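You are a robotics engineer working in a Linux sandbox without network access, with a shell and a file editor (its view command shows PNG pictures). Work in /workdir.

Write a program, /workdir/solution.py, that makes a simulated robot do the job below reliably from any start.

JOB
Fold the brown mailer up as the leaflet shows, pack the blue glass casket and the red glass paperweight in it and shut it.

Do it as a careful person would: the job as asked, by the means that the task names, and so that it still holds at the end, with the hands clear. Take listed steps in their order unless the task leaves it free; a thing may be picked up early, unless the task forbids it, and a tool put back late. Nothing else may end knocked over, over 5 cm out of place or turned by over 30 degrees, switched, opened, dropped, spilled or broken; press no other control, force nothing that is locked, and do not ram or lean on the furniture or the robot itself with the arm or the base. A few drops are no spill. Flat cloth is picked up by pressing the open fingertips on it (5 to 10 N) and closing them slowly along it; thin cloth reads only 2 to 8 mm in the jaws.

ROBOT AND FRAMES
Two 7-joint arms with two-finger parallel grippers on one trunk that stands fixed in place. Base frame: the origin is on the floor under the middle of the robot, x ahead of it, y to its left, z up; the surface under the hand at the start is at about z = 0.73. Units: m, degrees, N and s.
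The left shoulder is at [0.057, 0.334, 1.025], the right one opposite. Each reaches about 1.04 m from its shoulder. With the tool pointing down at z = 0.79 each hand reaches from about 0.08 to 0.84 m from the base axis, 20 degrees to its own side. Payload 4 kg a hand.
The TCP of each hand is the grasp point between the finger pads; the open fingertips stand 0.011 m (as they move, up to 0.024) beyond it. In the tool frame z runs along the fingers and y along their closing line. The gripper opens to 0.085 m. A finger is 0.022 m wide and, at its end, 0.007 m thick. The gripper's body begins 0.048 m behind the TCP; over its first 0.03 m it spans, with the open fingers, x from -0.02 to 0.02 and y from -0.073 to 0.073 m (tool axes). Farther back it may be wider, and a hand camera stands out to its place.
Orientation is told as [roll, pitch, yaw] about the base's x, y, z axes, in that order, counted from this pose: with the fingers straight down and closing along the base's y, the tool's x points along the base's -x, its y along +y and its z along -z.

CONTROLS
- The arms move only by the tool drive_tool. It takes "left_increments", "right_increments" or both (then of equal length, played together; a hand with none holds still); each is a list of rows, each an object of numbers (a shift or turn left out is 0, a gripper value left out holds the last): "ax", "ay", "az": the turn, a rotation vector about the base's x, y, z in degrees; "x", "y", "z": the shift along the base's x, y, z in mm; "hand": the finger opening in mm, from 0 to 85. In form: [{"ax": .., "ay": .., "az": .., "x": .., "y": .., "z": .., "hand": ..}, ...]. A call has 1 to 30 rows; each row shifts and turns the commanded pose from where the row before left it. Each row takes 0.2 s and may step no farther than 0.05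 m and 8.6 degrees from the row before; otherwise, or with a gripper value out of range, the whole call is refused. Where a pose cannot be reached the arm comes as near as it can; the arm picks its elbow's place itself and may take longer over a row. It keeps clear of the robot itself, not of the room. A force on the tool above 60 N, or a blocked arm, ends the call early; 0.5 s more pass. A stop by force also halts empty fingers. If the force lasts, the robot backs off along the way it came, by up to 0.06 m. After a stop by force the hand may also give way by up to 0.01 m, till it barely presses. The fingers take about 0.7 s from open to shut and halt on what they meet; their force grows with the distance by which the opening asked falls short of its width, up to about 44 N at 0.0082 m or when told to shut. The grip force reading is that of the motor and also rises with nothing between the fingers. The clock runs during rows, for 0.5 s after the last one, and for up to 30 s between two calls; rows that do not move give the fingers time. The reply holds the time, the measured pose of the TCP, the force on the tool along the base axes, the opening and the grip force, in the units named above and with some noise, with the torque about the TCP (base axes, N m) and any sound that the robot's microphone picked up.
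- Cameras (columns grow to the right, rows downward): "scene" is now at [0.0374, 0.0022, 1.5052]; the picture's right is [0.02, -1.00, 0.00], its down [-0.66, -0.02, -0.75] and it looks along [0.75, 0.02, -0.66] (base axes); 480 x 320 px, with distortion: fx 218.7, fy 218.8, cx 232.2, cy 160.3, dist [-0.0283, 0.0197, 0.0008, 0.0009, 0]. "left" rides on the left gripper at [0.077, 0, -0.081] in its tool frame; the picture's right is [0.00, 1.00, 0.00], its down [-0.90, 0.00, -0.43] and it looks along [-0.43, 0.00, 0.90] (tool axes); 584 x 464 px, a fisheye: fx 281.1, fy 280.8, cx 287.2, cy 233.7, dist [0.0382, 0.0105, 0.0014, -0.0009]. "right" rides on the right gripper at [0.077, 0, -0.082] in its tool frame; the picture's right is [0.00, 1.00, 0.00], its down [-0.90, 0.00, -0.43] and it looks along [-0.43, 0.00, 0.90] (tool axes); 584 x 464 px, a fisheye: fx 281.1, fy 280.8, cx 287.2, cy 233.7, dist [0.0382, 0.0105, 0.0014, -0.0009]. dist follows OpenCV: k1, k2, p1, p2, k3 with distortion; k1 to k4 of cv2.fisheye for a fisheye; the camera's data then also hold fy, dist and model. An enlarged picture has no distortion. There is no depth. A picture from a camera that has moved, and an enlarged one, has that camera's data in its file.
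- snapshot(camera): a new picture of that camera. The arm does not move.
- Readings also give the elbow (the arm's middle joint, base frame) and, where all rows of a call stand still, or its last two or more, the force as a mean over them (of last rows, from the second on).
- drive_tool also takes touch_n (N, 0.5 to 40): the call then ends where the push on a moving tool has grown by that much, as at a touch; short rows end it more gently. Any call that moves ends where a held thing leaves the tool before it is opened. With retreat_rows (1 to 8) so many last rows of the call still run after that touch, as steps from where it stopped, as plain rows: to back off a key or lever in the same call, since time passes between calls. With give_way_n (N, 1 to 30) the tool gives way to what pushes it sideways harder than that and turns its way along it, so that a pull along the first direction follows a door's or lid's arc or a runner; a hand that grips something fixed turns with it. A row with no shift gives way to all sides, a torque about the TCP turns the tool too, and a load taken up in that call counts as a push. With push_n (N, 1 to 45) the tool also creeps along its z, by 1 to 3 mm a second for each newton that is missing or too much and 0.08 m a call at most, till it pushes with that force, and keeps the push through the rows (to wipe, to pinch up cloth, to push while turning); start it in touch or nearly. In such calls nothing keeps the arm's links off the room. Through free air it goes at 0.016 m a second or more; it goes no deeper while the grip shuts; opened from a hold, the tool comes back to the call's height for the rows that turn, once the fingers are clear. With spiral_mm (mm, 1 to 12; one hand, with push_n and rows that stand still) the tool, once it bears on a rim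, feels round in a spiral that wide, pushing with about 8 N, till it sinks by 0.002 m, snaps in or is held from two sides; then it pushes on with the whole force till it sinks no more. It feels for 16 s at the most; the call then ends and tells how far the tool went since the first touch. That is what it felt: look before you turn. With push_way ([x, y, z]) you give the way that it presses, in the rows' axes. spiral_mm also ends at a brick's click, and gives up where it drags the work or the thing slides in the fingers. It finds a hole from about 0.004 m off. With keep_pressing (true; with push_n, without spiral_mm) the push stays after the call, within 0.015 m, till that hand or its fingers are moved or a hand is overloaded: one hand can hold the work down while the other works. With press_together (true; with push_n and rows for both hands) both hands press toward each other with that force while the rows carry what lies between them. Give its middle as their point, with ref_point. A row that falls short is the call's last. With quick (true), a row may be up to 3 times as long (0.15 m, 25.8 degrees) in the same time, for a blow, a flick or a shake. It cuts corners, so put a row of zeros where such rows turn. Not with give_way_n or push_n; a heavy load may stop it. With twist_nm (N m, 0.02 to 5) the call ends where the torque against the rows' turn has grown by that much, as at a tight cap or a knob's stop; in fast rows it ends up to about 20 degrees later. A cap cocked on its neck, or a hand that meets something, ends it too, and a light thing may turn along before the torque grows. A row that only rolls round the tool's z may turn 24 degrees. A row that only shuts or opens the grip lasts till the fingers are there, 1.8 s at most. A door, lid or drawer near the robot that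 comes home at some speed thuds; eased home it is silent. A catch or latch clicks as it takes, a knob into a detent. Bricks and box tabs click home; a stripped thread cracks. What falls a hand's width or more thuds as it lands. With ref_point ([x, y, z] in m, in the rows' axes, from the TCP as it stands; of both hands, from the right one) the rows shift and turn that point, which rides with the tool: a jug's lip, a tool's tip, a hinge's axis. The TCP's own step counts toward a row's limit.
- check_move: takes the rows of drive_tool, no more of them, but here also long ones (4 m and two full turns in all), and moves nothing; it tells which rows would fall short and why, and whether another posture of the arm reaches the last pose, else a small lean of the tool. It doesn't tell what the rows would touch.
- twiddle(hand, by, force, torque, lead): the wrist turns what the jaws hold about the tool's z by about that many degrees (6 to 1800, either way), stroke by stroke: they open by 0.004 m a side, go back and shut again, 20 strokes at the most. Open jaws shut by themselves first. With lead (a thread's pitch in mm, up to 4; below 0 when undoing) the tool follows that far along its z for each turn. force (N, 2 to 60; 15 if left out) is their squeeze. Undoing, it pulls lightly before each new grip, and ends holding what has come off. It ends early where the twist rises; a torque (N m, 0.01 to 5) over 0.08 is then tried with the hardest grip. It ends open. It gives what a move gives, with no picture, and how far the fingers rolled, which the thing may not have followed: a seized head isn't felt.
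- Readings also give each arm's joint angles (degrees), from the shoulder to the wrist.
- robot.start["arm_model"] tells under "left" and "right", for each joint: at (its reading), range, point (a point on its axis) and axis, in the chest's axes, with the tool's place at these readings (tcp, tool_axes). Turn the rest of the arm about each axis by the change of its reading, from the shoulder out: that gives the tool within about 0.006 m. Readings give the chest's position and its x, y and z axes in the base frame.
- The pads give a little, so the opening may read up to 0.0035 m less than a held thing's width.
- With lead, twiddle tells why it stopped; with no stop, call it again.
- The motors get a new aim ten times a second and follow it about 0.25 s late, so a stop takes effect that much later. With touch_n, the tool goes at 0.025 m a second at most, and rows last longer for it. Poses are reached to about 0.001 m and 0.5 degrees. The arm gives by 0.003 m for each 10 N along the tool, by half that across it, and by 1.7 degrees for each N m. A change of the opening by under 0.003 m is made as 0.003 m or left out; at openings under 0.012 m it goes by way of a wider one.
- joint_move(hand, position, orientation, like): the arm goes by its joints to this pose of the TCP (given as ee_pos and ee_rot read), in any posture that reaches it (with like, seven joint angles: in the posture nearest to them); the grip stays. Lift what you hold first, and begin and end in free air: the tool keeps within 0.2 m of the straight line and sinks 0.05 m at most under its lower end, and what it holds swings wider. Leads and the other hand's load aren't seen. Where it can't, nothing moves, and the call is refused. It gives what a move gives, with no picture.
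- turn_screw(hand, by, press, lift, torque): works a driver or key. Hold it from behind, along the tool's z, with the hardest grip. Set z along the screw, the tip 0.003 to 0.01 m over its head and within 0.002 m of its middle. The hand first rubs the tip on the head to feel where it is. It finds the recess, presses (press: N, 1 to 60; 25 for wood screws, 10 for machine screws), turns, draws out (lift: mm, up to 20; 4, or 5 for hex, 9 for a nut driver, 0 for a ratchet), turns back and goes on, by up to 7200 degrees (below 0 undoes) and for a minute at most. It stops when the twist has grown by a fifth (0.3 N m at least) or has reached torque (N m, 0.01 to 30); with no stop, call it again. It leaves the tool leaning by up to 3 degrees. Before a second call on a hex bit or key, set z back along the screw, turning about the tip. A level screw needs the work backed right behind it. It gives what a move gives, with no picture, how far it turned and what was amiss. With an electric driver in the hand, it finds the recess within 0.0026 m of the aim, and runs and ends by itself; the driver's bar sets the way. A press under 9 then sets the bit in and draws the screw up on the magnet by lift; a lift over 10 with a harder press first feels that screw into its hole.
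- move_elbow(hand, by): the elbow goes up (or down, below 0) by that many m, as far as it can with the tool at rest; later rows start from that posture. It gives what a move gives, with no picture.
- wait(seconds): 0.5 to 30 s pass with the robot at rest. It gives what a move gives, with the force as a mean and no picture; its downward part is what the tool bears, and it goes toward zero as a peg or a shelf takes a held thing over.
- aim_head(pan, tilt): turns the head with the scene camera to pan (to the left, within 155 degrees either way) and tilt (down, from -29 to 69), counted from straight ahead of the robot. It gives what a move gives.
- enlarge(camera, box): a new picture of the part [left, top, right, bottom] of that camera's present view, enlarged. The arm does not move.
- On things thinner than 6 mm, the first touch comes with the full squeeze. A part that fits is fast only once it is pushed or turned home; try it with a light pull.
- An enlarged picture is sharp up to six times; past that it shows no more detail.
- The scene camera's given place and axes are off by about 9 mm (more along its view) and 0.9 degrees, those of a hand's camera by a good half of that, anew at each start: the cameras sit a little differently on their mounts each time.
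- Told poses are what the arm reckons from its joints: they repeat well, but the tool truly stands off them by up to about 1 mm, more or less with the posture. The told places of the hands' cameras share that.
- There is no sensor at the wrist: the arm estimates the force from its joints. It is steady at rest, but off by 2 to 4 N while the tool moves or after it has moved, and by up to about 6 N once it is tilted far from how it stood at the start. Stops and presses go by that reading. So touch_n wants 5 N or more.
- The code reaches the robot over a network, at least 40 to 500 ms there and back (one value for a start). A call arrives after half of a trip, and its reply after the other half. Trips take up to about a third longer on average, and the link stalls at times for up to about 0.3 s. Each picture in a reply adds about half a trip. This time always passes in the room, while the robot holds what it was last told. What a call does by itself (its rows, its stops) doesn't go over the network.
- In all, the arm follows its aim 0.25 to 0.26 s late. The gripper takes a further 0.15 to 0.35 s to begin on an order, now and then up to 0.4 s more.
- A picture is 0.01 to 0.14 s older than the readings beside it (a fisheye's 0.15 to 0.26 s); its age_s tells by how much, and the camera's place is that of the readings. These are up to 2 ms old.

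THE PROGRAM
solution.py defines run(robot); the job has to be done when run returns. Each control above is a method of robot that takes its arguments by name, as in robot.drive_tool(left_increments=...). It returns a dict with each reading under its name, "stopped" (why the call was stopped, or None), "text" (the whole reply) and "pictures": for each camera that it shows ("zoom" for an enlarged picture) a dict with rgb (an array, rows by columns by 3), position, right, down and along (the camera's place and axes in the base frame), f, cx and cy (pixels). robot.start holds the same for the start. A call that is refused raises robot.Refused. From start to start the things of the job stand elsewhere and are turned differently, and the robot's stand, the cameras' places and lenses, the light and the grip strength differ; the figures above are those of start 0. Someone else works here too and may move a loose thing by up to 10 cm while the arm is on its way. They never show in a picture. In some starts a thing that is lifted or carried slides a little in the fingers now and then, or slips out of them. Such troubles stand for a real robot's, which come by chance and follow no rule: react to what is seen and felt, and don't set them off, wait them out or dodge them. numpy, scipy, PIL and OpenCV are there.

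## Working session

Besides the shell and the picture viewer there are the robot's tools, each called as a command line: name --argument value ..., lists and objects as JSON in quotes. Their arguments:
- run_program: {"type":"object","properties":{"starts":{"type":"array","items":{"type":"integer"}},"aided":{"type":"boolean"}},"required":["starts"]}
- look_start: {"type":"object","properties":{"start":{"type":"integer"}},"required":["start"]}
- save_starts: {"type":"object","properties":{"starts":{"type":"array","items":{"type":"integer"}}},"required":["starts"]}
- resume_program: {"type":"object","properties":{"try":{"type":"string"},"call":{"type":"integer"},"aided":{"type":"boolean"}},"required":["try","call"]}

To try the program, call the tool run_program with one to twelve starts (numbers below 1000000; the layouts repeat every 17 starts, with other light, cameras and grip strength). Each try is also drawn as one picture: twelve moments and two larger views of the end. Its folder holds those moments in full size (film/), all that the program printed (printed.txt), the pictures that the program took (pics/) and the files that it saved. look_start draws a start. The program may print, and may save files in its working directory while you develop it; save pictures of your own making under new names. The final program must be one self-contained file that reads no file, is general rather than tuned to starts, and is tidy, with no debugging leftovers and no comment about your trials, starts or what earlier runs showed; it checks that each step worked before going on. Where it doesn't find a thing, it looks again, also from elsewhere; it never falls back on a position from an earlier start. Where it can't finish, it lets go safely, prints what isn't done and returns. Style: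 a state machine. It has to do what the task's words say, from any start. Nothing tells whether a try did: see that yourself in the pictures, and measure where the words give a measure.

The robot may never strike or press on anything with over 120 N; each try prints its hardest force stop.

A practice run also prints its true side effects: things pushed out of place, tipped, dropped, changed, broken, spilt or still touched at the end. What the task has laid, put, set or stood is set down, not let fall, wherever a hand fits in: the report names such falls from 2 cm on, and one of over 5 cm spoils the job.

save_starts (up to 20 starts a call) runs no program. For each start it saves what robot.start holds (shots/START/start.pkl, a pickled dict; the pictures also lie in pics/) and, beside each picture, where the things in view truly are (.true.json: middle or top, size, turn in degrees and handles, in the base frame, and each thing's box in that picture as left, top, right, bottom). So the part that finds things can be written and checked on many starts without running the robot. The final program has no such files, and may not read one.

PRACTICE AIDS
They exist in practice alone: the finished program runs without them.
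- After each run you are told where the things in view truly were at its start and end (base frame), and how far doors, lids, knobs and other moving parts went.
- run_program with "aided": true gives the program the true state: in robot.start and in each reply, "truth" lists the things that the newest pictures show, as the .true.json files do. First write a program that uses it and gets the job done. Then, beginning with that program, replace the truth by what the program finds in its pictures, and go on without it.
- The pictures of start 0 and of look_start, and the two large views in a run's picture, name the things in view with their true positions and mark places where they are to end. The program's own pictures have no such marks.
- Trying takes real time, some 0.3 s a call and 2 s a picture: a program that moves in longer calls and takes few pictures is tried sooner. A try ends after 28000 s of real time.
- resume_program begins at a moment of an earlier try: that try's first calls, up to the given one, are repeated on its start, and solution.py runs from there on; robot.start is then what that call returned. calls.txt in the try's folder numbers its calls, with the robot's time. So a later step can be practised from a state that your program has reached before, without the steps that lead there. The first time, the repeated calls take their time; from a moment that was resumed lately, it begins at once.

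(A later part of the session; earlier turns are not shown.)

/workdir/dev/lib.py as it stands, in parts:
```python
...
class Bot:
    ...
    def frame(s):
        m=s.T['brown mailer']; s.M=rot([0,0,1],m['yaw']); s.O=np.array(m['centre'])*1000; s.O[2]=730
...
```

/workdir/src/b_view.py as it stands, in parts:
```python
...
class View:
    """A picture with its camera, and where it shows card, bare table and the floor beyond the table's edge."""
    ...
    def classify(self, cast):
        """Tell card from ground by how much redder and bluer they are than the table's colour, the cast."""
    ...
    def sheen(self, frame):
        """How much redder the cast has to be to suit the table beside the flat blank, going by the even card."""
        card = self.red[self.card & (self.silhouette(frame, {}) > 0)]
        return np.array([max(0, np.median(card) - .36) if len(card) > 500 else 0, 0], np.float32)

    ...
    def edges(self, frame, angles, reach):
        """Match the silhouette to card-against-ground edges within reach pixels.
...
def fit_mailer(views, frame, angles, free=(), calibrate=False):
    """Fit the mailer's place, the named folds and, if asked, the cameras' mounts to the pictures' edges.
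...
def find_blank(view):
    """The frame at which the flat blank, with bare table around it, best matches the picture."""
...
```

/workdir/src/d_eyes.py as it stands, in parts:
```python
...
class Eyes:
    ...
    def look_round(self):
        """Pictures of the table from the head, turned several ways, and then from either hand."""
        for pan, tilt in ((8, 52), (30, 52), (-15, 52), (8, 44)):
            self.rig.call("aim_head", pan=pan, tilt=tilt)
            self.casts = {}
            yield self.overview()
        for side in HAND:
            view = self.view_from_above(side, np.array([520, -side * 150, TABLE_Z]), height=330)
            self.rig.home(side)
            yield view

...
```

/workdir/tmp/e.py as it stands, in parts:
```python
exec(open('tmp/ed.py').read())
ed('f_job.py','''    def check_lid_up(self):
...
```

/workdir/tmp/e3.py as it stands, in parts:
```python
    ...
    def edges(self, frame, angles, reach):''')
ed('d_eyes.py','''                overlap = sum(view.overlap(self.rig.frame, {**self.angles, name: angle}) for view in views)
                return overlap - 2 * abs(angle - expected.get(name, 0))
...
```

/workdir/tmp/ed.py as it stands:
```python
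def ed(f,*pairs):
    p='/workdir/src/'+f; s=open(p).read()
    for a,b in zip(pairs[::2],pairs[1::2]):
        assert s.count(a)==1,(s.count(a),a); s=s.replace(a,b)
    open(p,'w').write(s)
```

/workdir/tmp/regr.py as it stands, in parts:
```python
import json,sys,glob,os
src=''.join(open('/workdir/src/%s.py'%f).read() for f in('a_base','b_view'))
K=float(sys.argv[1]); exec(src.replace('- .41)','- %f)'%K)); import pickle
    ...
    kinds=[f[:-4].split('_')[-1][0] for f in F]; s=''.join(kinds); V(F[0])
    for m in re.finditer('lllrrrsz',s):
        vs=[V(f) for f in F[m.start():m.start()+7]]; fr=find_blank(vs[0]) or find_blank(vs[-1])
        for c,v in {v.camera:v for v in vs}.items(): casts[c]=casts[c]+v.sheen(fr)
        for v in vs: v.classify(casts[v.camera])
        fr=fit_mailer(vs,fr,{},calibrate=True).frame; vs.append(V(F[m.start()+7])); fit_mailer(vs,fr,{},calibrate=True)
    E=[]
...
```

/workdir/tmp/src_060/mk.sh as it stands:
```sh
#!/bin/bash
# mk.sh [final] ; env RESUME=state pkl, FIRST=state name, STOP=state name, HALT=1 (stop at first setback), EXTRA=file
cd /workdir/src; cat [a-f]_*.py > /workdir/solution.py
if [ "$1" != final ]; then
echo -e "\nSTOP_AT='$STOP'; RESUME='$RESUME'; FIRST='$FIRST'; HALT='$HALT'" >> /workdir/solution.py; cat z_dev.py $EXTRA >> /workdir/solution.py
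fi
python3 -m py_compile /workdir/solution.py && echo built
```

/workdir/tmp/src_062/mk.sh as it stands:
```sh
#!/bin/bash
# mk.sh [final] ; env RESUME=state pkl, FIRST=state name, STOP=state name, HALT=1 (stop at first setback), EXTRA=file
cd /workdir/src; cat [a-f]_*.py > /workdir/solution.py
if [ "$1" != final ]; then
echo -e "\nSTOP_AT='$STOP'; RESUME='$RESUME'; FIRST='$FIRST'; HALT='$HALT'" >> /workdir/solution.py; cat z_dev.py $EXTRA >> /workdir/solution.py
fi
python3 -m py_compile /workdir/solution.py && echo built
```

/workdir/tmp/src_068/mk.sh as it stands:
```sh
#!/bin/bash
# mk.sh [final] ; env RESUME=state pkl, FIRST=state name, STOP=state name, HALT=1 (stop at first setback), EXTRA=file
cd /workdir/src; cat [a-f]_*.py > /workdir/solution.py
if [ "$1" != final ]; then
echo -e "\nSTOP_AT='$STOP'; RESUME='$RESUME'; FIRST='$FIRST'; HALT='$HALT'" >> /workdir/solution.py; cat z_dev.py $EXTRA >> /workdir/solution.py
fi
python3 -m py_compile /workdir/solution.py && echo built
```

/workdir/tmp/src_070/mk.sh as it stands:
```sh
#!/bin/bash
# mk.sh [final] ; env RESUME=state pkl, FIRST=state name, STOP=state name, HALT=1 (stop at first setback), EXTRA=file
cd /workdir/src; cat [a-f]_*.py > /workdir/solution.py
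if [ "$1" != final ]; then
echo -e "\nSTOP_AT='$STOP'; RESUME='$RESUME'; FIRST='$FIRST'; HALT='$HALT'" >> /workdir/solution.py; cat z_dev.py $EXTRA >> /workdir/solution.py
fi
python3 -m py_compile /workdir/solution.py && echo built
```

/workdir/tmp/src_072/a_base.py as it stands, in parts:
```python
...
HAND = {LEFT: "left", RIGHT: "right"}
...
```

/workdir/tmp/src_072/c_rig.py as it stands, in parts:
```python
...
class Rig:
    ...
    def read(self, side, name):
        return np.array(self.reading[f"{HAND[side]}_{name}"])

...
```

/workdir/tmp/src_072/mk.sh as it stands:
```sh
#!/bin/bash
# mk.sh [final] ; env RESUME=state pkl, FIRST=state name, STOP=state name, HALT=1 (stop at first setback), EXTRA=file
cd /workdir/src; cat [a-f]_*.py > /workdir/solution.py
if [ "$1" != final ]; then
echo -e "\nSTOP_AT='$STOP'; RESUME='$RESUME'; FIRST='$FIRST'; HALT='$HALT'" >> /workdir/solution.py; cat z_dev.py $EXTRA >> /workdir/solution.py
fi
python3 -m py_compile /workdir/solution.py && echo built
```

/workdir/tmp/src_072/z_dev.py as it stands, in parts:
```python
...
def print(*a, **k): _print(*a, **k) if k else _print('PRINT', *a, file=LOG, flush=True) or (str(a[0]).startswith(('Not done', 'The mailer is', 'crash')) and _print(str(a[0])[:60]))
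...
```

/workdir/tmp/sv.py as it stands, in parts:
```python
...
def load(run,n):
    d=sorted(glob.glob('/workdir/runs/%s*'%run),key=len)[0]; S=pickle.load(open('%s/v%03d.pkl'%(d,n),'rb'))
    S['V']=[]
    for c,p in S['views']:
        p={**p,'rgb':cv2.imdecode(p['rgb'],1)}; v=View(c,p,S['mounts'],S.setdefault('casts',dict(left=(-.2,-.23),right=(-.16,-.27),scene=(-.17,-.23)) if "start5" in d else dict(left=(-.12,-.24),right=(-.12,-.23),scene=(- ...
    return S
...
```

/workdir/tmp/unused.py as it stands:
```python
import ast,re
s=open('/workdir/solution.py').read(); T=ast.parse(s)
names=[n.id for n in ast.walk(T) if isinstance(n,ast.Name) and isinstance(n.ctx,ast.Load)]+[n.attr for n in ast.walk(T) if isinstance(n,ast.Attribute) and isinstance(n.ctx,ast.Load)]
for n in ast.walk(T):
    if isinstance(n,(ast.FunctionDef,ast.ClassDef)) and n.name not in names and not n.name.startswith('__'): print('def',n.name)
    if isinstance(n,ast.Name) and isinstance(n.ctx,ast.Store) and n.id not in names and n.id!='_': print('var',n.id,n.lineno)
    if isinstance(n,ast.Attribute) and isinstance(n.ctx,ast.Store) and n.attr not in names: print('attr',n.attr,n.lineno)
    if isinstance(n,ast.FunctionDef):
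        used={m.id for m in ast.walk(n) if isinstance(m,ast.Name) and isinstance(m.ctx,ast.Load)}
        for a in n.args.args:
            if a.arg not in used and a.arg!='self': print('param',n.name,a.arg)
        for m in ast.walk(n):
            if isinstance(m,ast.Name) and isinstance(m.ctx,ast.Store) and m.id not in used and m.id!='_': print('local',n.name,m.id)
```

run_program --starts '[31,114,116,134,120,42,26,61]' --aided true

```text
start 31: the program ran to its end; ended at 89 s after 51 calls; force stops 0; side effects: none; picture: runs/075_start31/film.png
truly, at the start (base frame, m): brown mailer middle [0.399, 0.079, 0.731], turned -58.0 degrees; blue glass casket middle [0.539, -0.22, 0.752], turned -71.0 degrees; brown mailer inside top [0.403, 0.081, 0.733], turned -58.0 degrees; red glass paperweight middle [0.437, -0.245, 0.75], turned -173.0 degrees; order board middle [0.495, -0.231, 0.735], turned -77.0 degrees; brown mailer lid middle [0.551, 0.175, 0.731], turned to -0.0 degrees (shut 90.0, open 0.0); brown mailer back wall middle [0.476, 0.127, 0.731], turned to -0.0 degrees (shut 90.0, open 0.0); brown mailer right lid wing middle [0.605, 0.088, 0.731], turned to 0.0 degrees (shut 90.0, open 0.0); brown mailer left lid wing middle [0.496, 0.261, 0.731], turned to 0.0 degrees (shut 90.0, open 0.0); brown mailer right back ear middle [0.533, 0.033, 0.731], turned to 0.0 degrees (shut 90.0, open 0.0); brown mailer tuck flap middle [0.623, 0.22, 0.731], turned to -0.0 degrees (shut 90.0, open 0.0); brown mailer left back ear middle [0.415, 0.219, 0.731], turned to 0.0 degrees (shut 90.0, open 0.0); brown mailer right outer wall middle [0.465, -0.025, 0.731], turned to -0.0 degrees (shut 90.0, open 0.0); brown mailer right inner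 wall middle [0.505, -0.087, 0.731], turned to 0.0 degrees (shut 90.0, open 0.0); brown mailer left outer wall middle [0.333, 0.182, 0.731], turned to -0.0 degrees (shut 90.0, open 0.0); brown mailer right wall top middle [0.485, -0.056, 0.731], turned to 0.0 degrees (shut 90.0, open 0.0)
truly, at the end (base frame, m): brown mailer middle [0.399, 0.079, 0.731], turned -58.0 degrees; blue glass casket middle [0.539, -0.22, 0.752], turned -71.0 degrees; brown mailer inside top [0.403, 0.081, 0.733], turned -58.0 degrees; red glass paperweight middle [0.437, -0.245, 0.75], turned -173.0 degrees; order board middle [0.495, -0.231, 0.735], turned -77.0 degrees; brown mailer left lid wing middle [0.496, 0.261, 0.731], turned to 0.0 degrees (shut 90.0, open 0.0); brown mailer left inner wall middle [0.294, 0.244, 0.731], turned to 0.0 degrees (shut 90.0, open 0.0); brown mailer left back ear middle [0.415, 0.219, 0.731], turned to 0.0 degrees (shut 90.0, open 0.0); blue glass wheel middle [0.501, -0.716, 0.748], turned 90.0 degrees; brown mailer right inner wall middle [0.505, -0.087, 0.731], turned to 0.0 degrees (shut 90.0, open 0.0); brown mailer right front ear middle [0.383, -0.062, 0.731], turned to -0.0 degrees (shut 90.0, open 0.0); brown mailer left wall top middle [0.313, 0.213, 0.731], turned to -0.0 degrees (shut 90.0, open 0.0); brown mailer right wall top middle [0.485, -0.056, 0.731], turned to 0.0 degrees (shut 90.0, open 0.0)
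truly, parts that move: brown mailer lid turns from 90 (shut) to 0 (open) degrees: -0 at the start, -0 to -0 on the way, -0 at the end; brown mailer back wall turns from 90 (shut) to 0 (open) degrees: -0 at the start, -0 to -0 on the way, -0 at the end; brown mailer right lid wing turns from 90 (shut) to 0 (open) degrees: 0 at the start, 0 to 0 on the way, 0 at the end; brown mailer left lid wing turns from 90 (shut) to 0 (open) degrees: 0 at the start, 0 to 0 on the way, 0 at the end; brown mailer right back ear turns from 90 (shut) to 0 (open) degrees: 0 at the start, 0 to 0 on the way, 0 at the end; brown mailer tuck flap turns from 90 (shut) to 0 (open) degrees: -0 at the start, -0 to -0 on the way, -0 at the end; brown mailer left back ear turns from 90 (shut) to 0 (open) degrees: 0 at the start, 0 to 0 on the way, 0 at the end; brown mailer right outer wall turns from 90 (shut) to 0 (open) degrees: -0 at the start, -0 to -0 on the way, -0 at the end

start 114: the program ran to its end; ended at 91 s after 51 calls; force stops 0; side effects: none; picture: runs/075_start114/film.png
truly, at the start (base frame, m): brown mailer middle [0.455, 0.184, 0.731], turned -91.0 degrees; blue glass casket middle [0.563, -0.207, 0.752], turned -166.0 degrees; brown mailer inside top [0.459, 0.184, 0.733], turned -91.0 degrees; red glass paperweight middle [0.549, -0.103, 0.75], turned 92.0 degrees; brown mailer left outer wall middle [0.456, 0.307, 0.731], turned to -0.0 degrees (shut 90.0, open 0.0); brown mailer left back ear middle [0.545, 0.293, 0.731], turned to 0.0 degrees (shut 90.0, open 0.0); brown mailer left wall top middle [0.457, 0.344, 0.731], turned to 0.0 degrees (shut 90.0, open 0.0); brown mailer back wall middle [0.545, 0.183, 0.731], turned to -0.0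 degrees (shut 90.0, open 0.0); brown mailer left front ear middle [0.367, 0.296, 0.731], turned to -0.0 degrees (shut 90.0, open 0.0); brown mailer left inner wall middle [0.457, 0.381, 0.731], turned to 0.0 degrees (shut 90.0, open 0.0); brown mailer front wall middle [0.364, 0.186, 0.731], turned to 0.0 degrees (shut 90.0, open 0.0); brown mailer left lid wing middle [0.635, 0.284, 0.731], turned to 0.0 degrees (shut 90.0, open 0.0); brown mailer lid middle [0.634, 0.182, 0.731], turned to -0.0 degrees (shut 90.0, open 0.0); order board middle [0.557, -0.162, 0.735], turned -172.0 degrees; brown mailer right inner wall middle [0.452, -0.012, 0.731], turned to 0.0 degrees (shut 90.0, open 0.0); brown mailer right back ear middle [0.542, 0.073, 0.731], turned to 0.0 degrees (shut 90.0, open 0.0)
truly, at the end (base frame, m): brown mailer middle [0.455, 0.184, 0.731], turned -91.0 degrees; blue glass casket middle [0.563, -0.207, 0.752], turned -166.0 degrees; brown mailer inside top [0.459, 0.184, 0.733], turned -91.0 degrees; red glass paperweight middle [0.549, -0.103, 0.75], turned 92.0 degrees; brown mailer left inner wall middle [0.457, 0.381, 0.731], turned to 0.0 degrees (shut 90.0, open 0.0); blue glass wheel middle [0.501, -0.566, 0.748], turned 90.0 degrees; brown mailer left wall top middle [0.457, 0.344, 0.731], turned to 0.0 degrees (shut 90.0, open 0.0); brown mailer left outer wall middle [0.456, 0.307, 0.731], turned to -0.0 degrees (shut 90.0, open 0.0); brown mailer left front ear middle [0.367, 0.296, 0.731], turned to -0.0 degrees (shut 90.0, open 0.0); kaleidoscope barrel middle [0.499, -0.702, 0.795], turned -82.0 degrees; brown mailer left back ear middle [0.545, 0.293, 0.731], turned to 0.0 degrees (shut 90.0, open 0.0); order board middle [0.557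, -0.162, 0.735], turned -172.0 degrees; wheel board middle [0.573, -0.63, 0.741], turned -90.0 degrees; red glass wheel middle [0.645, -0.566, 0.748], turned 170.0 degrees; brown mailer left lid wing middle [0.635, 0.284, 0.731], turned to 0.0 degrees (shut 90.0, open 0.0); brown mailer front wall middle [0.364, 0.186, 0.731], turned to 0.0 degrees (shut 90.0, open 0.0)
truly, parts that move: brown mailer left outer wall turns from 90 (shut) to 0 (open) degrees: -0 at the start, -0 to -0 on the way, -0 at the end; brown mailer left back ear turns from 90 (shut) to 0 (open) degrees: 0 at the start, 0 to 0 on the way, 0 at the end; brown mailer left wall top turns from 90 (shut) to 0 (open) degrees: 0 at the start, 0 to 0 on the way, 0 at the end; brown mailer back wall turns from 90 (shut) to 0 (open) degrees: -0 at the start, -0 to -0 on the way, -0 at the end; brown mailer left front ear turns from 90 (shut) to 0 (open) degrees: -0 at the start, -0 to -0 on the way, -0 at the end; brown mailer left inner wall turns from 90 (shut) to 0 (open) degrees: 0 at the start, 0 to 0 on the way, 0 at the end; brown mailer front wall turns from 90 (shut) to 0 (open) degrees: 0 at the start, 0 to 0 on the way, 0 at the end; brown mailer left lid wing turns from 90 (shut) to 0 (open) degrees: 0 at the start, 0 to 0 on the way, 0 at the end

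start 116: the program ran to its end; ended at 95 s after 50 calls; force stops 0; side effects: none; picture: runs/075_start116/film.png
truly, at the start (base frame, m): brown mailer middle [0.399, 0.079, 0.731], turned -58.0 degrees; blue glass casket middle [0.539, -0.22, 0.752], turned -71.0 degrees; brown mailer inside top [0.403, 0.081, 0.733], turned -58.0 degrees; red glass paperweight middle [0.437, -0.245, 0.75], turned -173.0 degrees; brown mailer lid middle [0.551, 0.175, 0.731], turned to -0.0 degrees (shut 90.0, open 0.0); brown mailer back wall middle [0.476, 0.127, 0.731], turned to -0.0 degrees (shut 90.0, open 0.0); brown mailer left lid wing middle [0.496, 0.261, 0.731], turned to 0.0 degrees (shut 90.0, open 0.0); order board middle [0.495, -0.231, 0.735], turned -77.0 degrees; brown mailer left back ear middle [0.415, 0.219, 0.731], turned to 0.0 degrees (shut 90.0, open 0.0); brown mailer tuck flap middle [0.623, 0.22, 0.731], turned to -0.0 degrees (shut 90.0, open 0.0); brown mailer right lid wing middle [0.605, 0.088, 0.731], turned to 0.0 degrees (shut 90.0, open 0.0); brown mailer right back ear middle [0.533, 0.033, 0.731], turned to 0.0 degrees (shut 90.0, open 0.0); brown mailer right inner wall middle [0.505, -0.087, 0.731], turned to 0.0 degrees (shut 90.0, open 0.0); brown mailer left outer wall middle [0.333, 0.182, 0.731], turned to -0.0 degrees (shut 90.0, open 0.0); brown mailer right wall top middle [0.485, -0.056, 0.731], turned to 0.0 degrees (shut 90.0, open 0.0); brown mailer left wall top middle [0.313, 0.213, 0.731], turned to -0.0 degrees (shut 90.0, open 0.0)
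truly, at the end (base frame, m): brown mailer middle [0.399, 0.079, 0.731], turned -58.0 degrees; blue glass casket middle [0.539, -0.22, 0.752], turned -71.0 degrees; brown mailer inside top [0.403, 0.081, 0.733], turned -58.0 degrees; red glass paperweight middle [0.437, -0.245, 0.75], turned -173.0 degrees; order board middle [0.495, -0.231, 0.735], turned -77.0 degrees; brown mailer left lid wing middle [0.496, 0.261, 0.731], turned to 0.0 degrees (shut 90.0, open 0.0); brown mailer left inner wall middle [0.294, 0.244, 0.731], turned to 0.0 degrees (shut 90.0, open 0.0); brown mailer left back ear middle [0.415, 0.219, 0.731], turned to 0.0 degrees (shut 90.0, open 0.0); blue glass wheel middle [0.501, -0.716, 0.748], turned 90.0 degrees; brown mailer right inner wall middle [0.505, -0.087, 0.731], turned to 0.0 degrees (shut 90.0, open 0.0); brown mailer left wall top middle [0.313, 0.213, 0.731], turned to -0.0 degrees (shut 90.0, open 0.0); brown mailer right front ear middle [0.383, -0.062, 0.731], turned to -0.0 degrees (shut 90.0, open 0.0); brown mailer right wall top middle [0.485, -0.056, 0.731], turned to 0.0 degrees (shut 90.0, open 0.0)
truly, parts that move: brown mailer lid turns from 90 (shut) to 0 (open) degrees: -0 at the start, -0 to -0 on the way, -0 at the end; brown mailer back wall turns from 90 (shut) to 0 (open) degrees: -0 at the start, -0 to -0 on the way, -0 at the end; brown mailer left lid wing turns from 90 (shut) to 0 (open) degrees: 0 at the start, 0 to 0 on the way, 0 at the end; brown mailer left back ear turns from 90 (shut) to 0 (open) degrees: 0 at the start, 0 to 0 on the way, 0 at the end; brown mailer tuck flap turns from 90 (shut) to 0 (open) degrees: -0 at the start, -0 to -0 on the way, -0 at the end; brown mailer right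 lid wing turns from 90 (shut) to 0 (open) degrees: 0 at the start, 0 to 0 on the way, 0 at the end; brown mailer right back ear turns from 90 (shut) to 0 (open) degrees: 0 at the start, 0 to 0 on the way, 0 at the end; brown mailer right inner wall turns from 90 (shut) to 0 (open) degrees: 0 at the start, 0 to 0 on the way, 0 at the end

start 134: the program ran to its end; ended at 85 s after 47 calls; force stops 0; side effects: none; picture: runs/075_start134/film.png
truly, at the start (base frame, m): brown mailer middle [0.583, 0.133, 0.732], turned -115.0 degrees; blue glass casket middle [0.677, -0.206, 0.752], turned -84.0 degrees; brown mailer inside top [0.587, 0.132, 0.733], turned -115.0 degrees; red glass paperweight middle [0.572, -0.206, 0.75], turned 174.0 degrees; brown mailer front wall middle [0.501, 0.171, 0.732], turned to -0.0 degrees (shut 90.0, open 0.0); brown mailer left front ear middle [0.548, 0.27, 0.732], turned to -0.0 degrees (shut 90.0, open 0.0); brown mailer left outer wall middle [0.634, 0.245, 0.732], turned to -0.0 degrees (shut 90.0, open 0.0); brown mailer left wall top middle [0.65, 0.278, 0.732], turned to -0.0 degrees (shut 90.0, open 0.0); brown mailer right front ear middle [0.456, 0.07, 0.732], turned to -0.0 degrees (shut 90.0, open 0.0); order board middle [0.632, -0.206, 0.735], turned -90.0 degrees; brown mailer left inner wall middle [0.665, 0.312, 0.732], turned to -0.0 degrees (shut 90.0, open 0.0); brown mailer right inner wall middle [0.501, -0.045, 0.732], turned to 0.0 degrees (shut 90.0, open 0.0); brown mailer right outer wall middle [0.532, 0.022, 0.732], turned to -0.0 degrees (shut 90.0, open 0.0); brown mailer back wall middle [0.666, 0.095, 0.732], turned to -0.0 degrees (shut 90.0, open 0.0); brown mailer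 left back ear middle [0.71, 0.196, 0.732], turned to -0.0 degrees (shut 90.0, open 0.0); brown mailer right wall top middle [0.517, -0.012, 0.732], turned to 0.0 degrees (shut 90.0, open 0.0)
truly, at the end (base frame, m): brown mailer middle [0.583, 0.133, 0.732], turned -115.0 degrees; blue glass casket middle [0.677, -0.206, 0.752], turned -84.0 degrees; brown mailer inside top [0.587, 0.132, 0.733], turned -115.0 degrees; red glass paperweight middle [0.572, -0.206, 0.75], turned 174.0 degrees; blue glass wheel middle [0.601, -0.616, 0.748], turned 90.0 degrees; brown mailer left front ear middle [0.548, 0.27, 0.732], turned to -0.0 degrees (shut 90.0, open 0.0); order board middle [0.632, -0.206, 0.735], turned -90.0 degrees; brown mailer left inner wall middle [0.665, 0.312, 0.732], turned to -0.0 degrees (shut 90.0, open 0.0)
truly, parts that move: brown mailer front wall turns from 90 (shut) to 0 (open) degrees: -0 at the start, -0 to -0 on the way, -0 at the end; brown mailer left front ear turns from 90 (shut) to 0 (open) degrees: -0 at the start, -0 to -0 on the way, -0 at the end; brown mailer left outer wall turns from 90 (shut) to 0 (open) degrees: -0 at the start, -0 to -0 on the way, -0 at the end; brown mailer left wall top turns from 90 (shut) to 0 (open) degrees: -0 at the start, -0 to -0 on the way, -0 at the end; brown mailer right front ear turns from 90 (shut) to 0 (open) degrees: -0 at the start, -0 to -0 on the way, -0 at the end; brown mailer left inner wall turns from 90 (shut) to 0 (open) degrees: -0 at the start, -0 to -0 on the way, -0 at the end; brown mailer right inner wall turns from 90 (shut) to 0 (open) degrees: 0 at the start, 0 to 0 on the way, 0 at the end; brown mailer right outer wall turns from 90 (shut) to 0 (open) degrees: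 -0 at the start, -0 to -0 on the way, -0 at the end

start 120: the program ran to its end; ended at 92 s after 48 calls; force stops 0; side effects: none; picture: runs/075_start120/film.png
truly, at the start (base frame, m): brown mailer middle [0.595, 0.282, 0.731], turned -95.0 degrees; blue glass casket middle [0.717, -0.137, 0.752], turned 73.0 degrees; brown mailer inside top [0.599, 0.281, 0.733], turned -95.0 degrees; red glass paperweight middle [0.813, -0.178, 0.75], turned -29.0 degrees; brown mailer front wall middle [0.505, 0.29, 0.731], turned to 0.0 degrees (shut 90.0, open 0.0); brown mailer left front ear middle [0.517, 0.4, 0.731], turned to -0.0 degrees (shut 90.0, open 0.0); brown mailer left outer wall middle [0.607, 0.404, 0.731], turned to -0.0 degrees (shut 90.0, open 0.0); brown mailer right front ear middle [0.496, 0.18, 0.731], turned to -0.0 degrees (shut 90.0, open 0.0); brown mailer back wall middle [0.685, 0.273, 0.731], turned to -0.0 degrees (shut 90.0, open 0.0); brown mailer right outer wall middle [0.584, 0.16, 0.731], turned to -0.0 degrees (shut 90.0, open 0.0); brown mailer left wall top middle [0.61, 0.441, 0.731], turned to 0.0 degrees (shut 90.0, open 0.0); brown mailer left back ear middle [0.694, 0.383, 0.731], turned to 0.0 degrees (shut 90.0, open 0.0); brown mailer right wall top middle [0.58, 0.123, 0.731], turned to 0.0 degrees (shut 90.0, open 0.0); brown mailer right back ear middle [0.673, 0.164, 0.731], turned to 0.0 degrees (shut 90.0, open 0.0); brown mailer left inner wall middle [0.614, 0.477, 0.731], turned to 0.0 degrees (shut 90.0, open 0.0); brown mailer right inner wall middle [0.577, 0.086, 0.731], turned to 0.0 degrees (shut 90.0, open 0.0)
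truly, at the end (base frame, m): brown mailer middle [0.595, 0.282, 0.731], turned -95.0 degrees; blue glass casket middle [0.717, -0.137, 0.752], turned 73.0 degrees; brown mailer inside top [0.599, 0.281, 0.733], turned -95.0 degrees; red glass paperweight middle [0.813, -0.178, 0.75], turned -29.0 degrees; brown mailer left front ear middle [0.517, 0.4, 0.731], turned to -0.0 degrees (shut 90.0, open 0.0); brown mailer left inner wall middle [0.614, 0.477, 0.731], turned to 0.0 degrees (shut 90.0, open 0.0); brown mailer left wall top middle [0.61, 0.441, 0.731], turned to 0.0 degrees (shut 90.0, open 0.0); brown mailer left outer wall middle [0.607, 0.404, 0.731], turned to -0.0 degrees (shut 90.0, open 0.0); brown mailer front wall middle [0.505, 0.29, 0.731], turned to 0.0 degrees (shut 90.0, open 0.0); brown mailer left back ear middle [0.694, 0.383, 0.731], turned to 0.0 degrees (shut 90.0, open 0.0); blue glass wheel middle [0.701, -0.566, 0.748], turned 90.0 degrees
truly, parts that move: brown mailer front wall turns from 90 (shut) to 0 (open) degrees: 0 at the start, 0 to 0 on the way, 0 at the end; brown mailer left front ear turns from 90 (shut) to 0 (open) degrees: -0 at the start, -0 to -0 on the way, -0 at the end; brown mailer left outer wall turns from 90 (shut) to 0 (open) degrees: -0 at the start, -0 to -0 on the way, -0 at the end; brown mailer right front ear turns from 90 (shut) to 0 (open) degrees: -0 at the start, -0 to -0 on the way, -0 at the end; brown mailer back wall turns from 90 (shut) to 0 (open) degrees: -0 at the start, -0 to -0 on the way, -0 at the end; brown mailer right outer wall turns from 90 (shut) to 0 (open) degrees: -0 at the start, -0 to -0 on the way, -0 at the end; brown mailer left wall top turns from 90 (shut) to 0 (open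) degrees: 0 at the start, 0 to 0 on the way, 0 at the end; brown mailer left back ear turns from 90 (shut) to 0 (open) degrees: 0 at the start, 0 to 0 on the way, 0 at the end

start 42: the program ran to its end; ended at 105 s after 48 calls; force stops 0; side effects: none; picture: runs/075_start42/film.png
truly, at the start (base frame, m): brown mailer middle [0.593, 0.281, 0.731], turned -57.0 degrees; blue glass casket middle [0.686, -0.049, 0.752], turned 11.0 degrees; brown mailer inside top [0.597, 0.283, 0.733], turned -57.0 degrees; red glass paperweight middle [0.695, -0.153, 0.75], turned -91.0 degrees; kaleidoscope barrel middle [0.649, -0.651, 0.795], turned -82.0 degrees; brown mailer front wall middle [0.518, 0.231, 0.731], turned to 0.0 degrees (shut 90.0, open 0.0); brown mailer left front ear middle [0.458, 0.324, 0.731], turned to -0.0 degrees (shut 90.0, open 0.0); brown mailer left outer wall middle [0.526, 0.383, 0.731], turned to -0.0 degrees (shut 90.0, open 0.0); blue glass wheel middle [0.651, -0.516, 0.748], turned 90.0 degrees; brown mailer left wall top middle [0.506, 0.415, 0.731], turned to 0.0 degrees (shut 90.0, open 0.0); brown mailer back wall middle [0.669, 0.331, 0.731], turned to -0.0 degrees (shut 90.0, open 0.0); brown mailer right front ear middle [0.579, 0.14, 0.731], turned to -0.0 degrees (shut 90.0, open 0.0); brown mailer left back ear middle [0.608, 0.422, 0.731], turned to 0.0 degrees (shut 90.0, open 0.0); brown mailer left inner wall middle [0.486, 0.445, 0.731], turned to 0.0 degrees (shut 90.0, open 0.0); brown mailer right outer wall middle [0.661, 0.178, 0.731], turned to -0.0 degrees (shut 90.0, open 0.0); brown mailer right wall top middle [0.681, 0.147, 0.731], turned to 0.0 degrees (shut 90.0, open 0.0)
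truly, at the end (base frame, m): brown mailer middle [0.593, 0.281, 0.731], turned -57.0 degrees; blue glass casket middle [0.686, -0.049, 0.752], turned 11.0 degrees; brown mailer inside top [0.597, 0.283, 0.733], turned -57.0 degrees; red glass paperweight middle [0.695, -0.153, 0.75], turned -91.0 degrees; brown mailer left inner wall middle [0.486, 0.445, 0.731], turned to 0.0 degrees (shut 90.0, open 0.0); brown mailer left wall top middle [0.506, 0.415, 0.731], turned to 0.0 degrees (shut 90.0, open 0.0); brown mailer left outer wall middle [0.526, 0.383, 0.731], turned to -0.0 degrees (shut 90.0, open 0.0); brown mailer left front ear middle [0.458, 0.324, 0.731], turned to -0.0 degrees (shut 90.0, open 0.0); brown mailer left back ear middle [0.608, 0.422, 0.731], turned to 0.0 degrees (shut 90.0, open 0.0); blue glass wheel middle [0.651, -0.516, 0.748], turned 90.0 degrees; brown mailer left lid wing middle [0.687, 0.465, 0.731], turned to 0.0 degrees (shut 90.0, open 0.0); kaleidoscope barrel middle [0.649, -0.651, 0.795], turned -82.0 degrees; brown mailer front wall middle [0.518, 0.231, 0.731], turned to 0.0 degrees (shut 90.0, open 0.0); brown mailer back wall middle [0.669, 0.331, 0.731], turned to -0.0 degrees (shut 90.0, open 0.0)
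truly, parts that move: brown mailer front wall turns from 90 (shut) to 0 (open) degrees: 0 at the start, 0 to 0 on the way, 0 at the end; brown mailer left front ear turns from 90 (shut) to 0 (open) degrees: -0 at the start, -0 to -0 on the way, -0 at the end; brown mailer left outer wall turns from 90 (shut) to 0 (open) degrees: -0 at the start, -0 to -0 on the way, -0 at the end; brown mailer left wall top turns from 90 (shut) to 0 (open) degrees: 0 at the start, 0 to 0 on the way, 0 at the end; brown mailer back wall turns from 90 (shut) to 0 (open) degrees: -0 at the start, -0 to -0 on the way, -0 at the end; brown mailer right front ear turns from 90 (shut) to 0 (open) degrees: -0 at the start, -0 to -0 on the way, -0 at the end; brown mailer left back ear turns from 90 (shut) to 0 (open) degrees: 0 at the start, 0 to 0 on the way, 0 at the end; brown mailer left inner wall turns from 90 (shut) to 0 (open) degrees: 0 at the start, 0 to 0 on the way, 0 at the end

start 26: the program ran to its end; ended at 79 s after 49 calls; force stops 0; side effects: none; picture: runs/075_start26/film.png
truly, at the start (base frame, m): brown mailer middle [0.509, 0.243, 0.731], turned -107.0 degrees; blue glass casket middle [0.517, -0.1, 0.752], turned 105.0 degrees; brown mailer inside top [0.512, 0.242, 0.733], turned -107.0 degrees; red glass paperweight middle [0.621, -0.083, 0.75], turned 3.0 degrees; order board middle [0.561, -0.092, 0.735], turned 99.0 degrees; brown mailer front wall middle [0.422, 0.269, 0.731], turned to 0.0 degrees (shut 90.0, open 0.0); brown mailer left front ear middle [0.455, 0.374, 0.731], turned to -0.0 degrees (shut 90.0, open 0.0); brown mailer left outer wall middle [0.544, 0.36, 0.731], turned to -0.0 degrees (shut 90.0, open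 0.0); brown mailer right inner wall middle [0.453, 0.054, 0.731], turned to 0.0 degrees (shut 90.0, open 0.0); brown mailer right front ear middle [0.392, 0.163, 0.731], turned to -0.0 degrees (shut 90.0, open 0.0); brown mailer back wall middle [0.596, 0.217, 0.731], turned to -0.0 degrees (shut 90.0, open 0.0); brown mailer right outer wall middle [0.474, 0.125, 0.731], turned to -0.0 degrees (shut 90.0, open 0.0); brown mailer left wall top middle [0.554, 0.396, 0.731], turned to 0.0 degrees (shut 90.0, open 0.0); brown mailer left back ear middle [0.625, 0.323, 0.731], turned to 0.0 degrees (shut 90.0, open 0.0); brown mailer right wall top middle [0.463, 0.09, 0.731], turned to 0.0 degrees (shut 90.0, open 0.0); brown mailer right back ear middle [0.563, 0.112, 0.731], turned to 0.0 degrees (shut 90.0, open 0.0)
truly, at the end (base frame, m): brown mailer middle [0.509, 0.243, 0.731], turned -107.0 degrees; blue glass casket middle [0.517, -0.1, 0.752], turned 105.0 degrees; brown mailer inside top [0.512, 0.242, 0.733], turned -107.0 degrees; red glass paperweight middle [0.621, -0.083, 0.75], turned 3.0 degrees; brown mailer left front ear middle [0.455, 0.374, 0.731], turned to -0.0 degrees (shut 90.0, open 0.0); brown mailer left inner wall middle [0.565, 0.431, 0.731], turned to 0.0 degrees (shut 90.0, open 0.0); brown mailer left wall top middle [0.554, 0.396, 0.731], turned to 0.0 degrees (shut 90.0, open 0.0); brown mailer left outer wall middle [0.544, 0.36, 0.731], turned to -0.0 degrees (shut 90.0, open 0.0); blue glass wheel middle [0.601, -0.566, 0.748], turned 90.0 degrees; brown mailer front wall middle [0.422, 0.269, 0.731], turned to 0.0 degrees (shut 90.0, open 0.0); brown mailer left back ear middle [0.625, 0.323, 0.731], turned to 0.0 degrees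 (shut 90.0, open 0.0); kaleidoscope barrel middle [0.599, -0.701, 0.795], turned -82.0 degrees; order board middle [0.561, -0.092, 0.735], turned 99.0 degrees
truly, parts that move: brown mailer front wall turns from 90 (shut) to 0 (open) degrees: 0 at the start, 0 to 0 on the way, 0 at the end; brown mailer left front ear turns from 90 (shut) to 0 (open) degrees: -0 at the start, -0 to -0 on the way, -0 at the end; brown mailer left outer wall turns from 90 (shut) to 0 (open) degrees: -0 at the start, -0 to -0 on the way, -0 at the end; brown mailer right inner wall turns from 90 (shut) to 0 (open) degrees: 0 at the start, 0 to 0 on the way, 0 at the end; brown mailer right front ear turns from 90 (shut) to 0 (open) degrees: -0 at the start, -0 to -0 on the way, -0 at the end; brown mailer back wall turns from 90 (shut) to 0 (open) degrees: -0 at the start, -0 to -0 on the way, -0 at the end; brown mailer right outer wall turns from 90 (shut) to 0 (open) degrees: -0 at the start, -0 to -0 on the way, -0 at the end; brown mailer left wall top turns from 90 (shut) to 0 (open) degrees: 0 at the start, 0 to 0 on the way, 0 at the end

start 61: the program ran to its end; ended at 95 s after 51 calls; force stops 0; side effects: none; picture: runs/075_start61/film.png
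truly, at the start (base frame, m): brown mailer middle [0.472, 0.171, 0.731], turned -88.0 degrees; blue glass casket middle [0.527, -0.222, 0.752], turned 30.0 degrees; brown mailer inside top [0.476, 0.171, 0.733], turned -88.0 degrees; red glass paperweight middle [0.57, -0.318, 0.75], turned -72.0 degrees; order board middle [0.546, -0.263, 0.735], turned 24.0 degrees; brown mailer front wall middle [0.382, 0.167, 0.731], turned to 0.0 degrees (shut 90.0, open 0.0); brown mailer right front ear middle [0.387, 0.057, 0.731], turned to -0.0 degrees (shut 90.0, open 0.0); brown mailer right outer wall middle [0.477, 0.049, 0.731], turned to -0.0 degrees (shut 90.0, open 0.0); brown mailer back wall middle [0.563, 0.175, 0.731], turned to -0.0 degrees (shut 90.0, open 0.0); brown mailer left front ear middle [0.378, 0.277, 0.731], turned to -0.0 degrees (shut 90.0, open 0.0); brown mailer left outer wall middle [0.467, 0.293, 0.731], turned to -0.0 degrees (shut 90.0, open 0.0); brown mailer right wall top middle [0.479, 0.011, 0.731], turned to 0.0 degrees (shut 90.0, open 0.0); brown mailer right back ear middle [0.566, 0.065, 0.731], turned to 0.0 degrees (shut 90.0, open 0.0); brown mailer left back ear middle [0.556, 0.285, 0.731], turned to 0.0 degrees (shut 90.0, open 0.0); brown mailer left wall top middle [0.465, 0.331, 0.731], turned to 0.0 degrees (shut 90.0, open 0.0); brown mailer right inner wall middle [0.48, -0.025, 0.731], turned to 0.0 degrees (shut 90.0, open 0.0)
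truly, at the end (base frame, m): brown mailer middle [0.472, 0.171, 0.731], turned -88.0 degrees; blue glass casket middle [0.527, -0.222, 0.752], turned 30.0 degrees; brown mailer inside top [0.476, 0.171, 0.733], turned -88.0 degrees; red glass paperweight middle [0.57, -0.318, 0.75], turned -72.0 degrees; brown mailer left inner wall middle [0.464, 0.367, 0.731], turned to 0.0 degrees (shut 90.0, open 0.0); order board middle [0.546, -0.263, 0.735], turned 24.0 degrees; brown mailer left wall top middle [0.465, 0.331, 0.731], turned to 0.0 degrees (shut 90.0, open 0.0); brown mailer left outer wall middle [0.467, 0.293, 0.731], turned to -0.0 degrees (shut 90.0, open 0.0); brown mailer left front ear middle [0.378, 0.277, 0.731], turned to -0.0 degrees (shut 90.0, open 0.0); brown mailer left back ear middle [0.556, 0.285, 0.731], turned to 0.0 degrees (shut 90.0, open 0.0); blue glass wheel middle [0.551, -0.716, 0.748], turned 90.0 degrees; brown mailer left lid wing middle [0.647, 0.281, 0.731], turned to 0.0 degrees (shut 90.0, open 0.0)
truly, parts that move: brown mailer front wall turns from 90 (shut) to 0 (open) degrees: 0 at the start, 0 to 0 on the way, 0 at the end; brown mailer right front ear turns from 90 (shut) to 0 (open) degrees: -0 at the start, -0 to -0 on the way, -0 at the end; brown mailer right outer wall turns from 90 (shut) to 0 (open) degrees: -0 at the start, -0 to -0 on the way, -0 at the end; brown mailer back wall turns from 90 (shut) to 0 (open) degrees: -0 at the start, -0 to -0 on the way, -0 at the end; brown mailer left front ear turns from 90 (shut) to 0 (open) degrees: -0 at the start, -0 to -0 on the way, -0 at the end; brown mailer left outer wall turns from 90 (shut) to 0 (open) degrees: -0 at the start, -0 to -0 on the way,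 -0 at the end; brown mailer right wall top turns from 90 (shut) to 0 (open) degrees: 0 at the start, 0 to 0 on the way, 0 at the end; brown mailer right back ear turns from 90 (shut) to 0 (open) degrees: 0 at the start, 0 to 0 on the way, 0 at the end
```

```bash
cd /workdir
cat > tmp/calx.py <<'E'
import json,sys,glob,os,pickle
exec(''.join(open('/workdir/src/%s.py'%f).read() for f in('a_base','b_view')))
cv2.setNumThreads(1)
np.set_printoptions(precision=1,suppress=True,linewidth=220,sign=' ')
SETS={'old':[0,2,5],'five':[0,1,2,4,5],'six':[0,1,2,3,4,5],'four':[0,1,4,5]}
for d in sorted(glob.glob('/workdir/runs/075*'))[int(sys.argv[1])::2]:
    S=pickle.load(open(d+'/v001.pkl','rb')); T=S['truth']; tp=S['tplace']
    P=np.array([t['centre'][:2] for n,t in T.items() if n in('lid','back wall','front wall','tuck flap')]+[T['brown mailer']['centre'][:2]])*1000
    D=[np.subtract(T['right '+k]['centre'][:2],T['left '+k]['centre'][:2]) for k in('inner wall','wall top','outer wall','lid wing','back ear','front ear') if 'right '+k in T and 'left '+k in T]
    u=np.sum([x*np.linalg.norm(x) for x in D],0); tp[2]=np.degrees(np.arctan2(u[1],u[0]))
    out=d.split('/')[-1][4:].ljust(9)
    for name,idx in SETS.items():
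        mounts={c:np.zeros(6) for c in ('scene','left','right')}; casts={}
        raw=S['views']; L=raw[:6][::-1]; R=raw[6:12]
        mk=lambda cp: View(cp[0],{**cp[1],'rgb':cv2.imdecode(cp[1]['rgb'],1)},mounts,casts)
        vs=[mk(L[i]) for i in idx[::-1]]+[mk(R[i]) for i in idx]+[mk(raw[12])]; fr=find_blank(vs[0])
        for c,v in {v.camera:v for v in vs}.items(): casts[c]=casts[c]+v.sheen(fr)
        for v in vs: v.classify(casts[v.camera])
        fr=fit_mailer(vs,fr,{},calibrate=True).frame; vs.append(mk(raw[13])); f=fit_mailer(vs,fr,{},calibrate=True)
        # single-view errors on all hand views
        E=np.array([fit_mailer([mk(cp)],f.frame,{}).frame.place-tp for cp in raw[:12]])
        out+=' | %s %s sv %.1f'%(name,f.frame.place-tp,np.hypot(E[:,0],E[:,1]).mean())
        if name=='six': m=mounts
    print(out,flush=True); print('      ',*m.values())
E
export OMP_NUM_THREADS=1 OPENBLAS_NUM_THREADS=1; python3 tmp/calx.py 0 > tmp/a.txt & python3 tmp/calx.py 1 > tmp/b.txt; wait; cat tmp/a.txt tmp/b.txt
```

```text
start114  | old [-1.  -1.1 -1.5] sv 3.4 | five [-0.8 -1.  -0.2] sv 1.7 | six [-1.  -1.  -0.2] sv 1.7 | four [-0.7 -1.  -0.1] sv 1.7
       [  3.   13.9 -17.7  -0.4   0.   -0. ] [ 6.1  1.5 -0.2 -0.3  0.   0.2] [  2.9   1.7 -19.6  -0.1  -0.4   0. ]
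start120  | old [-1.2  0.3 -0.8] sv 2.1 | five [-0.9  0.1 -0. ] sv 1.2 | six [-1.1  0.1 -0. ] sv 1.3 | four [-1.   0.1  0. ] sv 1.2
       [-0.2  4.5 -4.4 -0.1 -0.7 -0.1] [-1.7  2.7 -3.4  0.4  0.1  0.2] [ 1.5  4.5  1.9  0.4  0.  -0.3]
start26   | old [ 0.  -0.5  0.2] sv 0.6 | five [-0.  -0.5  0.1] sv 0.5 | six [-0.1 -0.4  0. ] sv 0.5 | four [-0.1 -0.5  0.1] sv 0.5
       [-10.5  -0.1   8.2  -0.1  -0.1  -0.5] [ 1.2 -1.5 -1.8  0.2  0.5 -0.8] [ 1.1 -4.2 -1.9  0.4 -0.9  0.7]
start42   | old [ 1.  -0.  -0.6] sv 1.5 | five [ 1.1 -0.3 -0.1] sv 1.3 | six [ 1.1 -0.3 -0.1] sv 1.3 | four [ 1.  -0.3 -0.1] sv 1.4
       [-3.3  6.2 15.4 -0.3  0.1  0.2] [-0.1  1.4 -6.1 -0.6  0.2  0. ] [-0.4 -0.  -6.  -0.   0.1 -0.3]
start116  | old [ 1.1 -0.7 -1. ] sv 2.3 | five [ 1.4 -1.  -0.2] sv 1.8 | six [ 1.4 -1.  -0.2] sv 1.8 | four [ 1.4 -1.  -0.2] sv 1.8
       [ 2.2  2.9  7.8 -0.1 -0.4  0.4] [ 7.3 -2.3 -5.7  0.1 -0.7  0. ] [ 1.1  0.6 -1.5 -0.5 -0.1  0.5]
start134  | old [ 0.2 -1.1 -0.1] sv 1.4 | five [ 0.1 -1.1  0. ] sv 1.2 | six [ 0.1 -1.1  0. ] sv 1.2 | four [ 0.1 -1.1  0.1] sv 1.3
       [-3.8 -6.6  3.1 -0.5  0.7  0.3] [-2.6 -1.9  0.8 -0.2  0.2  0.1] [-0.3 -2.8 -7.4 -0.4  0.3  0. ]
start31   | old [ 0.4 -0.7 -1.4] sv 2.6 | five [ 1.3 -1.2 -0.3] sv 1.8 | six [ 1.3 -1.2 -0.3] sv 1.9 | four [ 1.1 -1.2 -0.4] sv 1.7
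       [ -7.1   0.2 -10.7   0.6  -0.4  -0.6] [-2.2  0.1  7.5 -0.3 -0.5 -0. ] [-2.7  0.2  3.2  0.1 -0.4 -0.6]
start61   | old [-0.8  1.6 -0.2] sv 1.8 | five [-0.8  1.6 -0. ] sv 1.9 | six [-0.9  1.6  0. ] sv 1.9 | four [-0.9  1.6 -0. ] sv 1.9
       [-4.7  3.  -8.3 -0.8  0.2  0.1] [-1.5 -2.5  1.4  0.4  0.   0.1] [-0.3  0.7 -2.8  0.5 -0.1 -0.2]
```

```bash
cd /workdir && python3 - <<'E'
exec(open('tmp/ed.py').read())
ed('d_eyes.py','''        for side in HAND:
            for x, y, spin, height in ((-20, -120, -75, 240), (50, 0, 0, 170), (-20, 120, 75, 240))[::side]:
''','''        stations = (-20, -120, -75, 240), (-20, -130, 15, 200), (50, 0, 0, 170), (-20, 130, -15, 200), (-20, 120, 75, 240)
        for side in HAND:
            for x, y, spin, height in stations[::side]:
''')
ed('d_eyes.py','''        stations = (-20, -120, -75, 240), (-20, -130, 15, 200), (50, 0, 0, 170), (-20, 130, -15, 200), (-20, 120, 75, 240)
''','''        stations = ((-20, -120, -75, 240), (-20, -130, 15, 200), (50, 0, 0, 170), (-20, 130, -15, 200),
                    (-20, 120, 75, 240))
''')
s=open('tmp/calx.py').read()
s=s.replace("SETS={'old':[0,2,5],'five':[0,1,2,4,5],'six':[0,1,2,3,4,5],'four':[0,1,4,5]}","SETS={'six':[0,1,2,4,5]}").replace("        # single","        out+=' '.join('%d/%d'%(m[3],len(m[0])) for m in (v.edges(f.frame,{},2) for v in vs))\n        # single").replace("; print('      ',*m.values())","")
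open('tmp/caly.py','w').write(s)
E
export OMP_NUM_THREADS=1 OPENBLAS_NUM_THREADS=1; python3 tmp/caly.py 0 > tmp/a.txt & python3 tmp/caly.py 1 > tmp/b.txt; wait; cat tmp/a.txt tmp/b.txt | cut -c1-130; sed -i "s/'lllrrrsz'/'l{3,5}r{3,5}sz'/; s/F\[m.start():m.start()+7\]/F[m.start():m.end()-1]/; s/F\[m.start()+7\]/F[m.end()-1]/" tmp/regr.py
```

```text
start114 2/313 1/204 4/245 0/252 3/279 7/249 0/150 1/210 1/265 3/286 0/278 0/312 | six [-0.8 -1.  -0.2] sv 1.7
start120 2/285 0/212 3/208 1/230 0/301 2/276 0/179 7/255 4/263 1/256 1/251 0/293 | six [-0.9  0.1 -0. ] sv 1.2
start26  1/273 0/209 2/223 2/247 1/294 0/257 0/166 1/255 0/264 4/287 0/268 0/296 | six [-0.  -0.5  0.1] sv 0.5
start42  0/295 0/215 0/247 0/221 2/278 0/275 0/155 6/247 1/231 2/271 0/275 0/302 | six [ 1.1 -0.3 -0.1] sv 1.3
start116 0/279 0/166 1/254 0/259 0/301 0/283 0/174 0/222 0/258 0/260 0/244 0/258 | six [ 1.4 -1.  -0.2] sv 1.8
start134 0/303 1/205 5/229 0/244 0/274 0/277 0/171 1/248 8/246 3/283 0/282 0/306 | six [ 0.1 -1.1  0. ] sv 1.2
start31  2/240 0/166 2/283 0/293 0/289 0/282 1/182 4/233 1/270 0/266 1/249 0/260 | six [ 1.3 -1.2 -0.3] sv 1.8
start61  1/301 0/206 1/234 0/249 0/283 0/275 0/161 2/240 0/273 0/277 0/298 0/312 | six [-0.8  1.6 -0. ] sv 1.9
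```

```bash
cd /workdir && src/mk.sh final; python3 tmp/unused.py; awk 'length>120' solution.py; cp solution.py tmp/final_076.py; sed -n '/def calibrate/,/def search/p' solution.py
```

```text
built
def run
    def calibrate(self):
        """Use the flat blank, seen from several sides, to correct the cameras' colours and mounts."""
        rig, views, self.calibrated_at = self.rig, [], np.zeros(3)
        middle = rig.frame.to_world([0, 50, 0])
        stations = ((-20, -120, -75, 240), (-20, -130, 15, 200), (50, 0, 0, 170), (-20, 130, -15, 200),
                    (-20, 120, 75, 240))
        for side in HAND:
            for x, y, spin, height in stations[::side]:
                views.append(self.view_from_above(side, middle + [x, y, 0], spin, height))
            rig.home(side)
        views.append(self.overview())
        frame = find_blank(views[0]) or rig.frame
        for camera, view in {view.camera: view for view in views}.items():
            self.casts[camera] = self.casts[camera] + view.sheen(frame)
        for view in views:
            view.classify(self.casts[view.camera])
        rig.frame = fit_mailer(views, frame, {}, calibrate=True).frame
        views.append(self.close_up())
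        rig.frame = fit_mailer(views, rig.frame, {}, calibrate=True).frame
        matches = [view.edges(rig.frame, {}, 2) for view in views]
        if any(len(points) < 40 or wrong > .2 * len(points) for points, _, _, wrong in matches):
            self.mounts.update({camera: np.zeros(6) for camera in self.mounts})
            raise Setback("the pictures of the mailer do not agree")
        self.calibrated_at = rig.frame.place

    def search(self, views):
```

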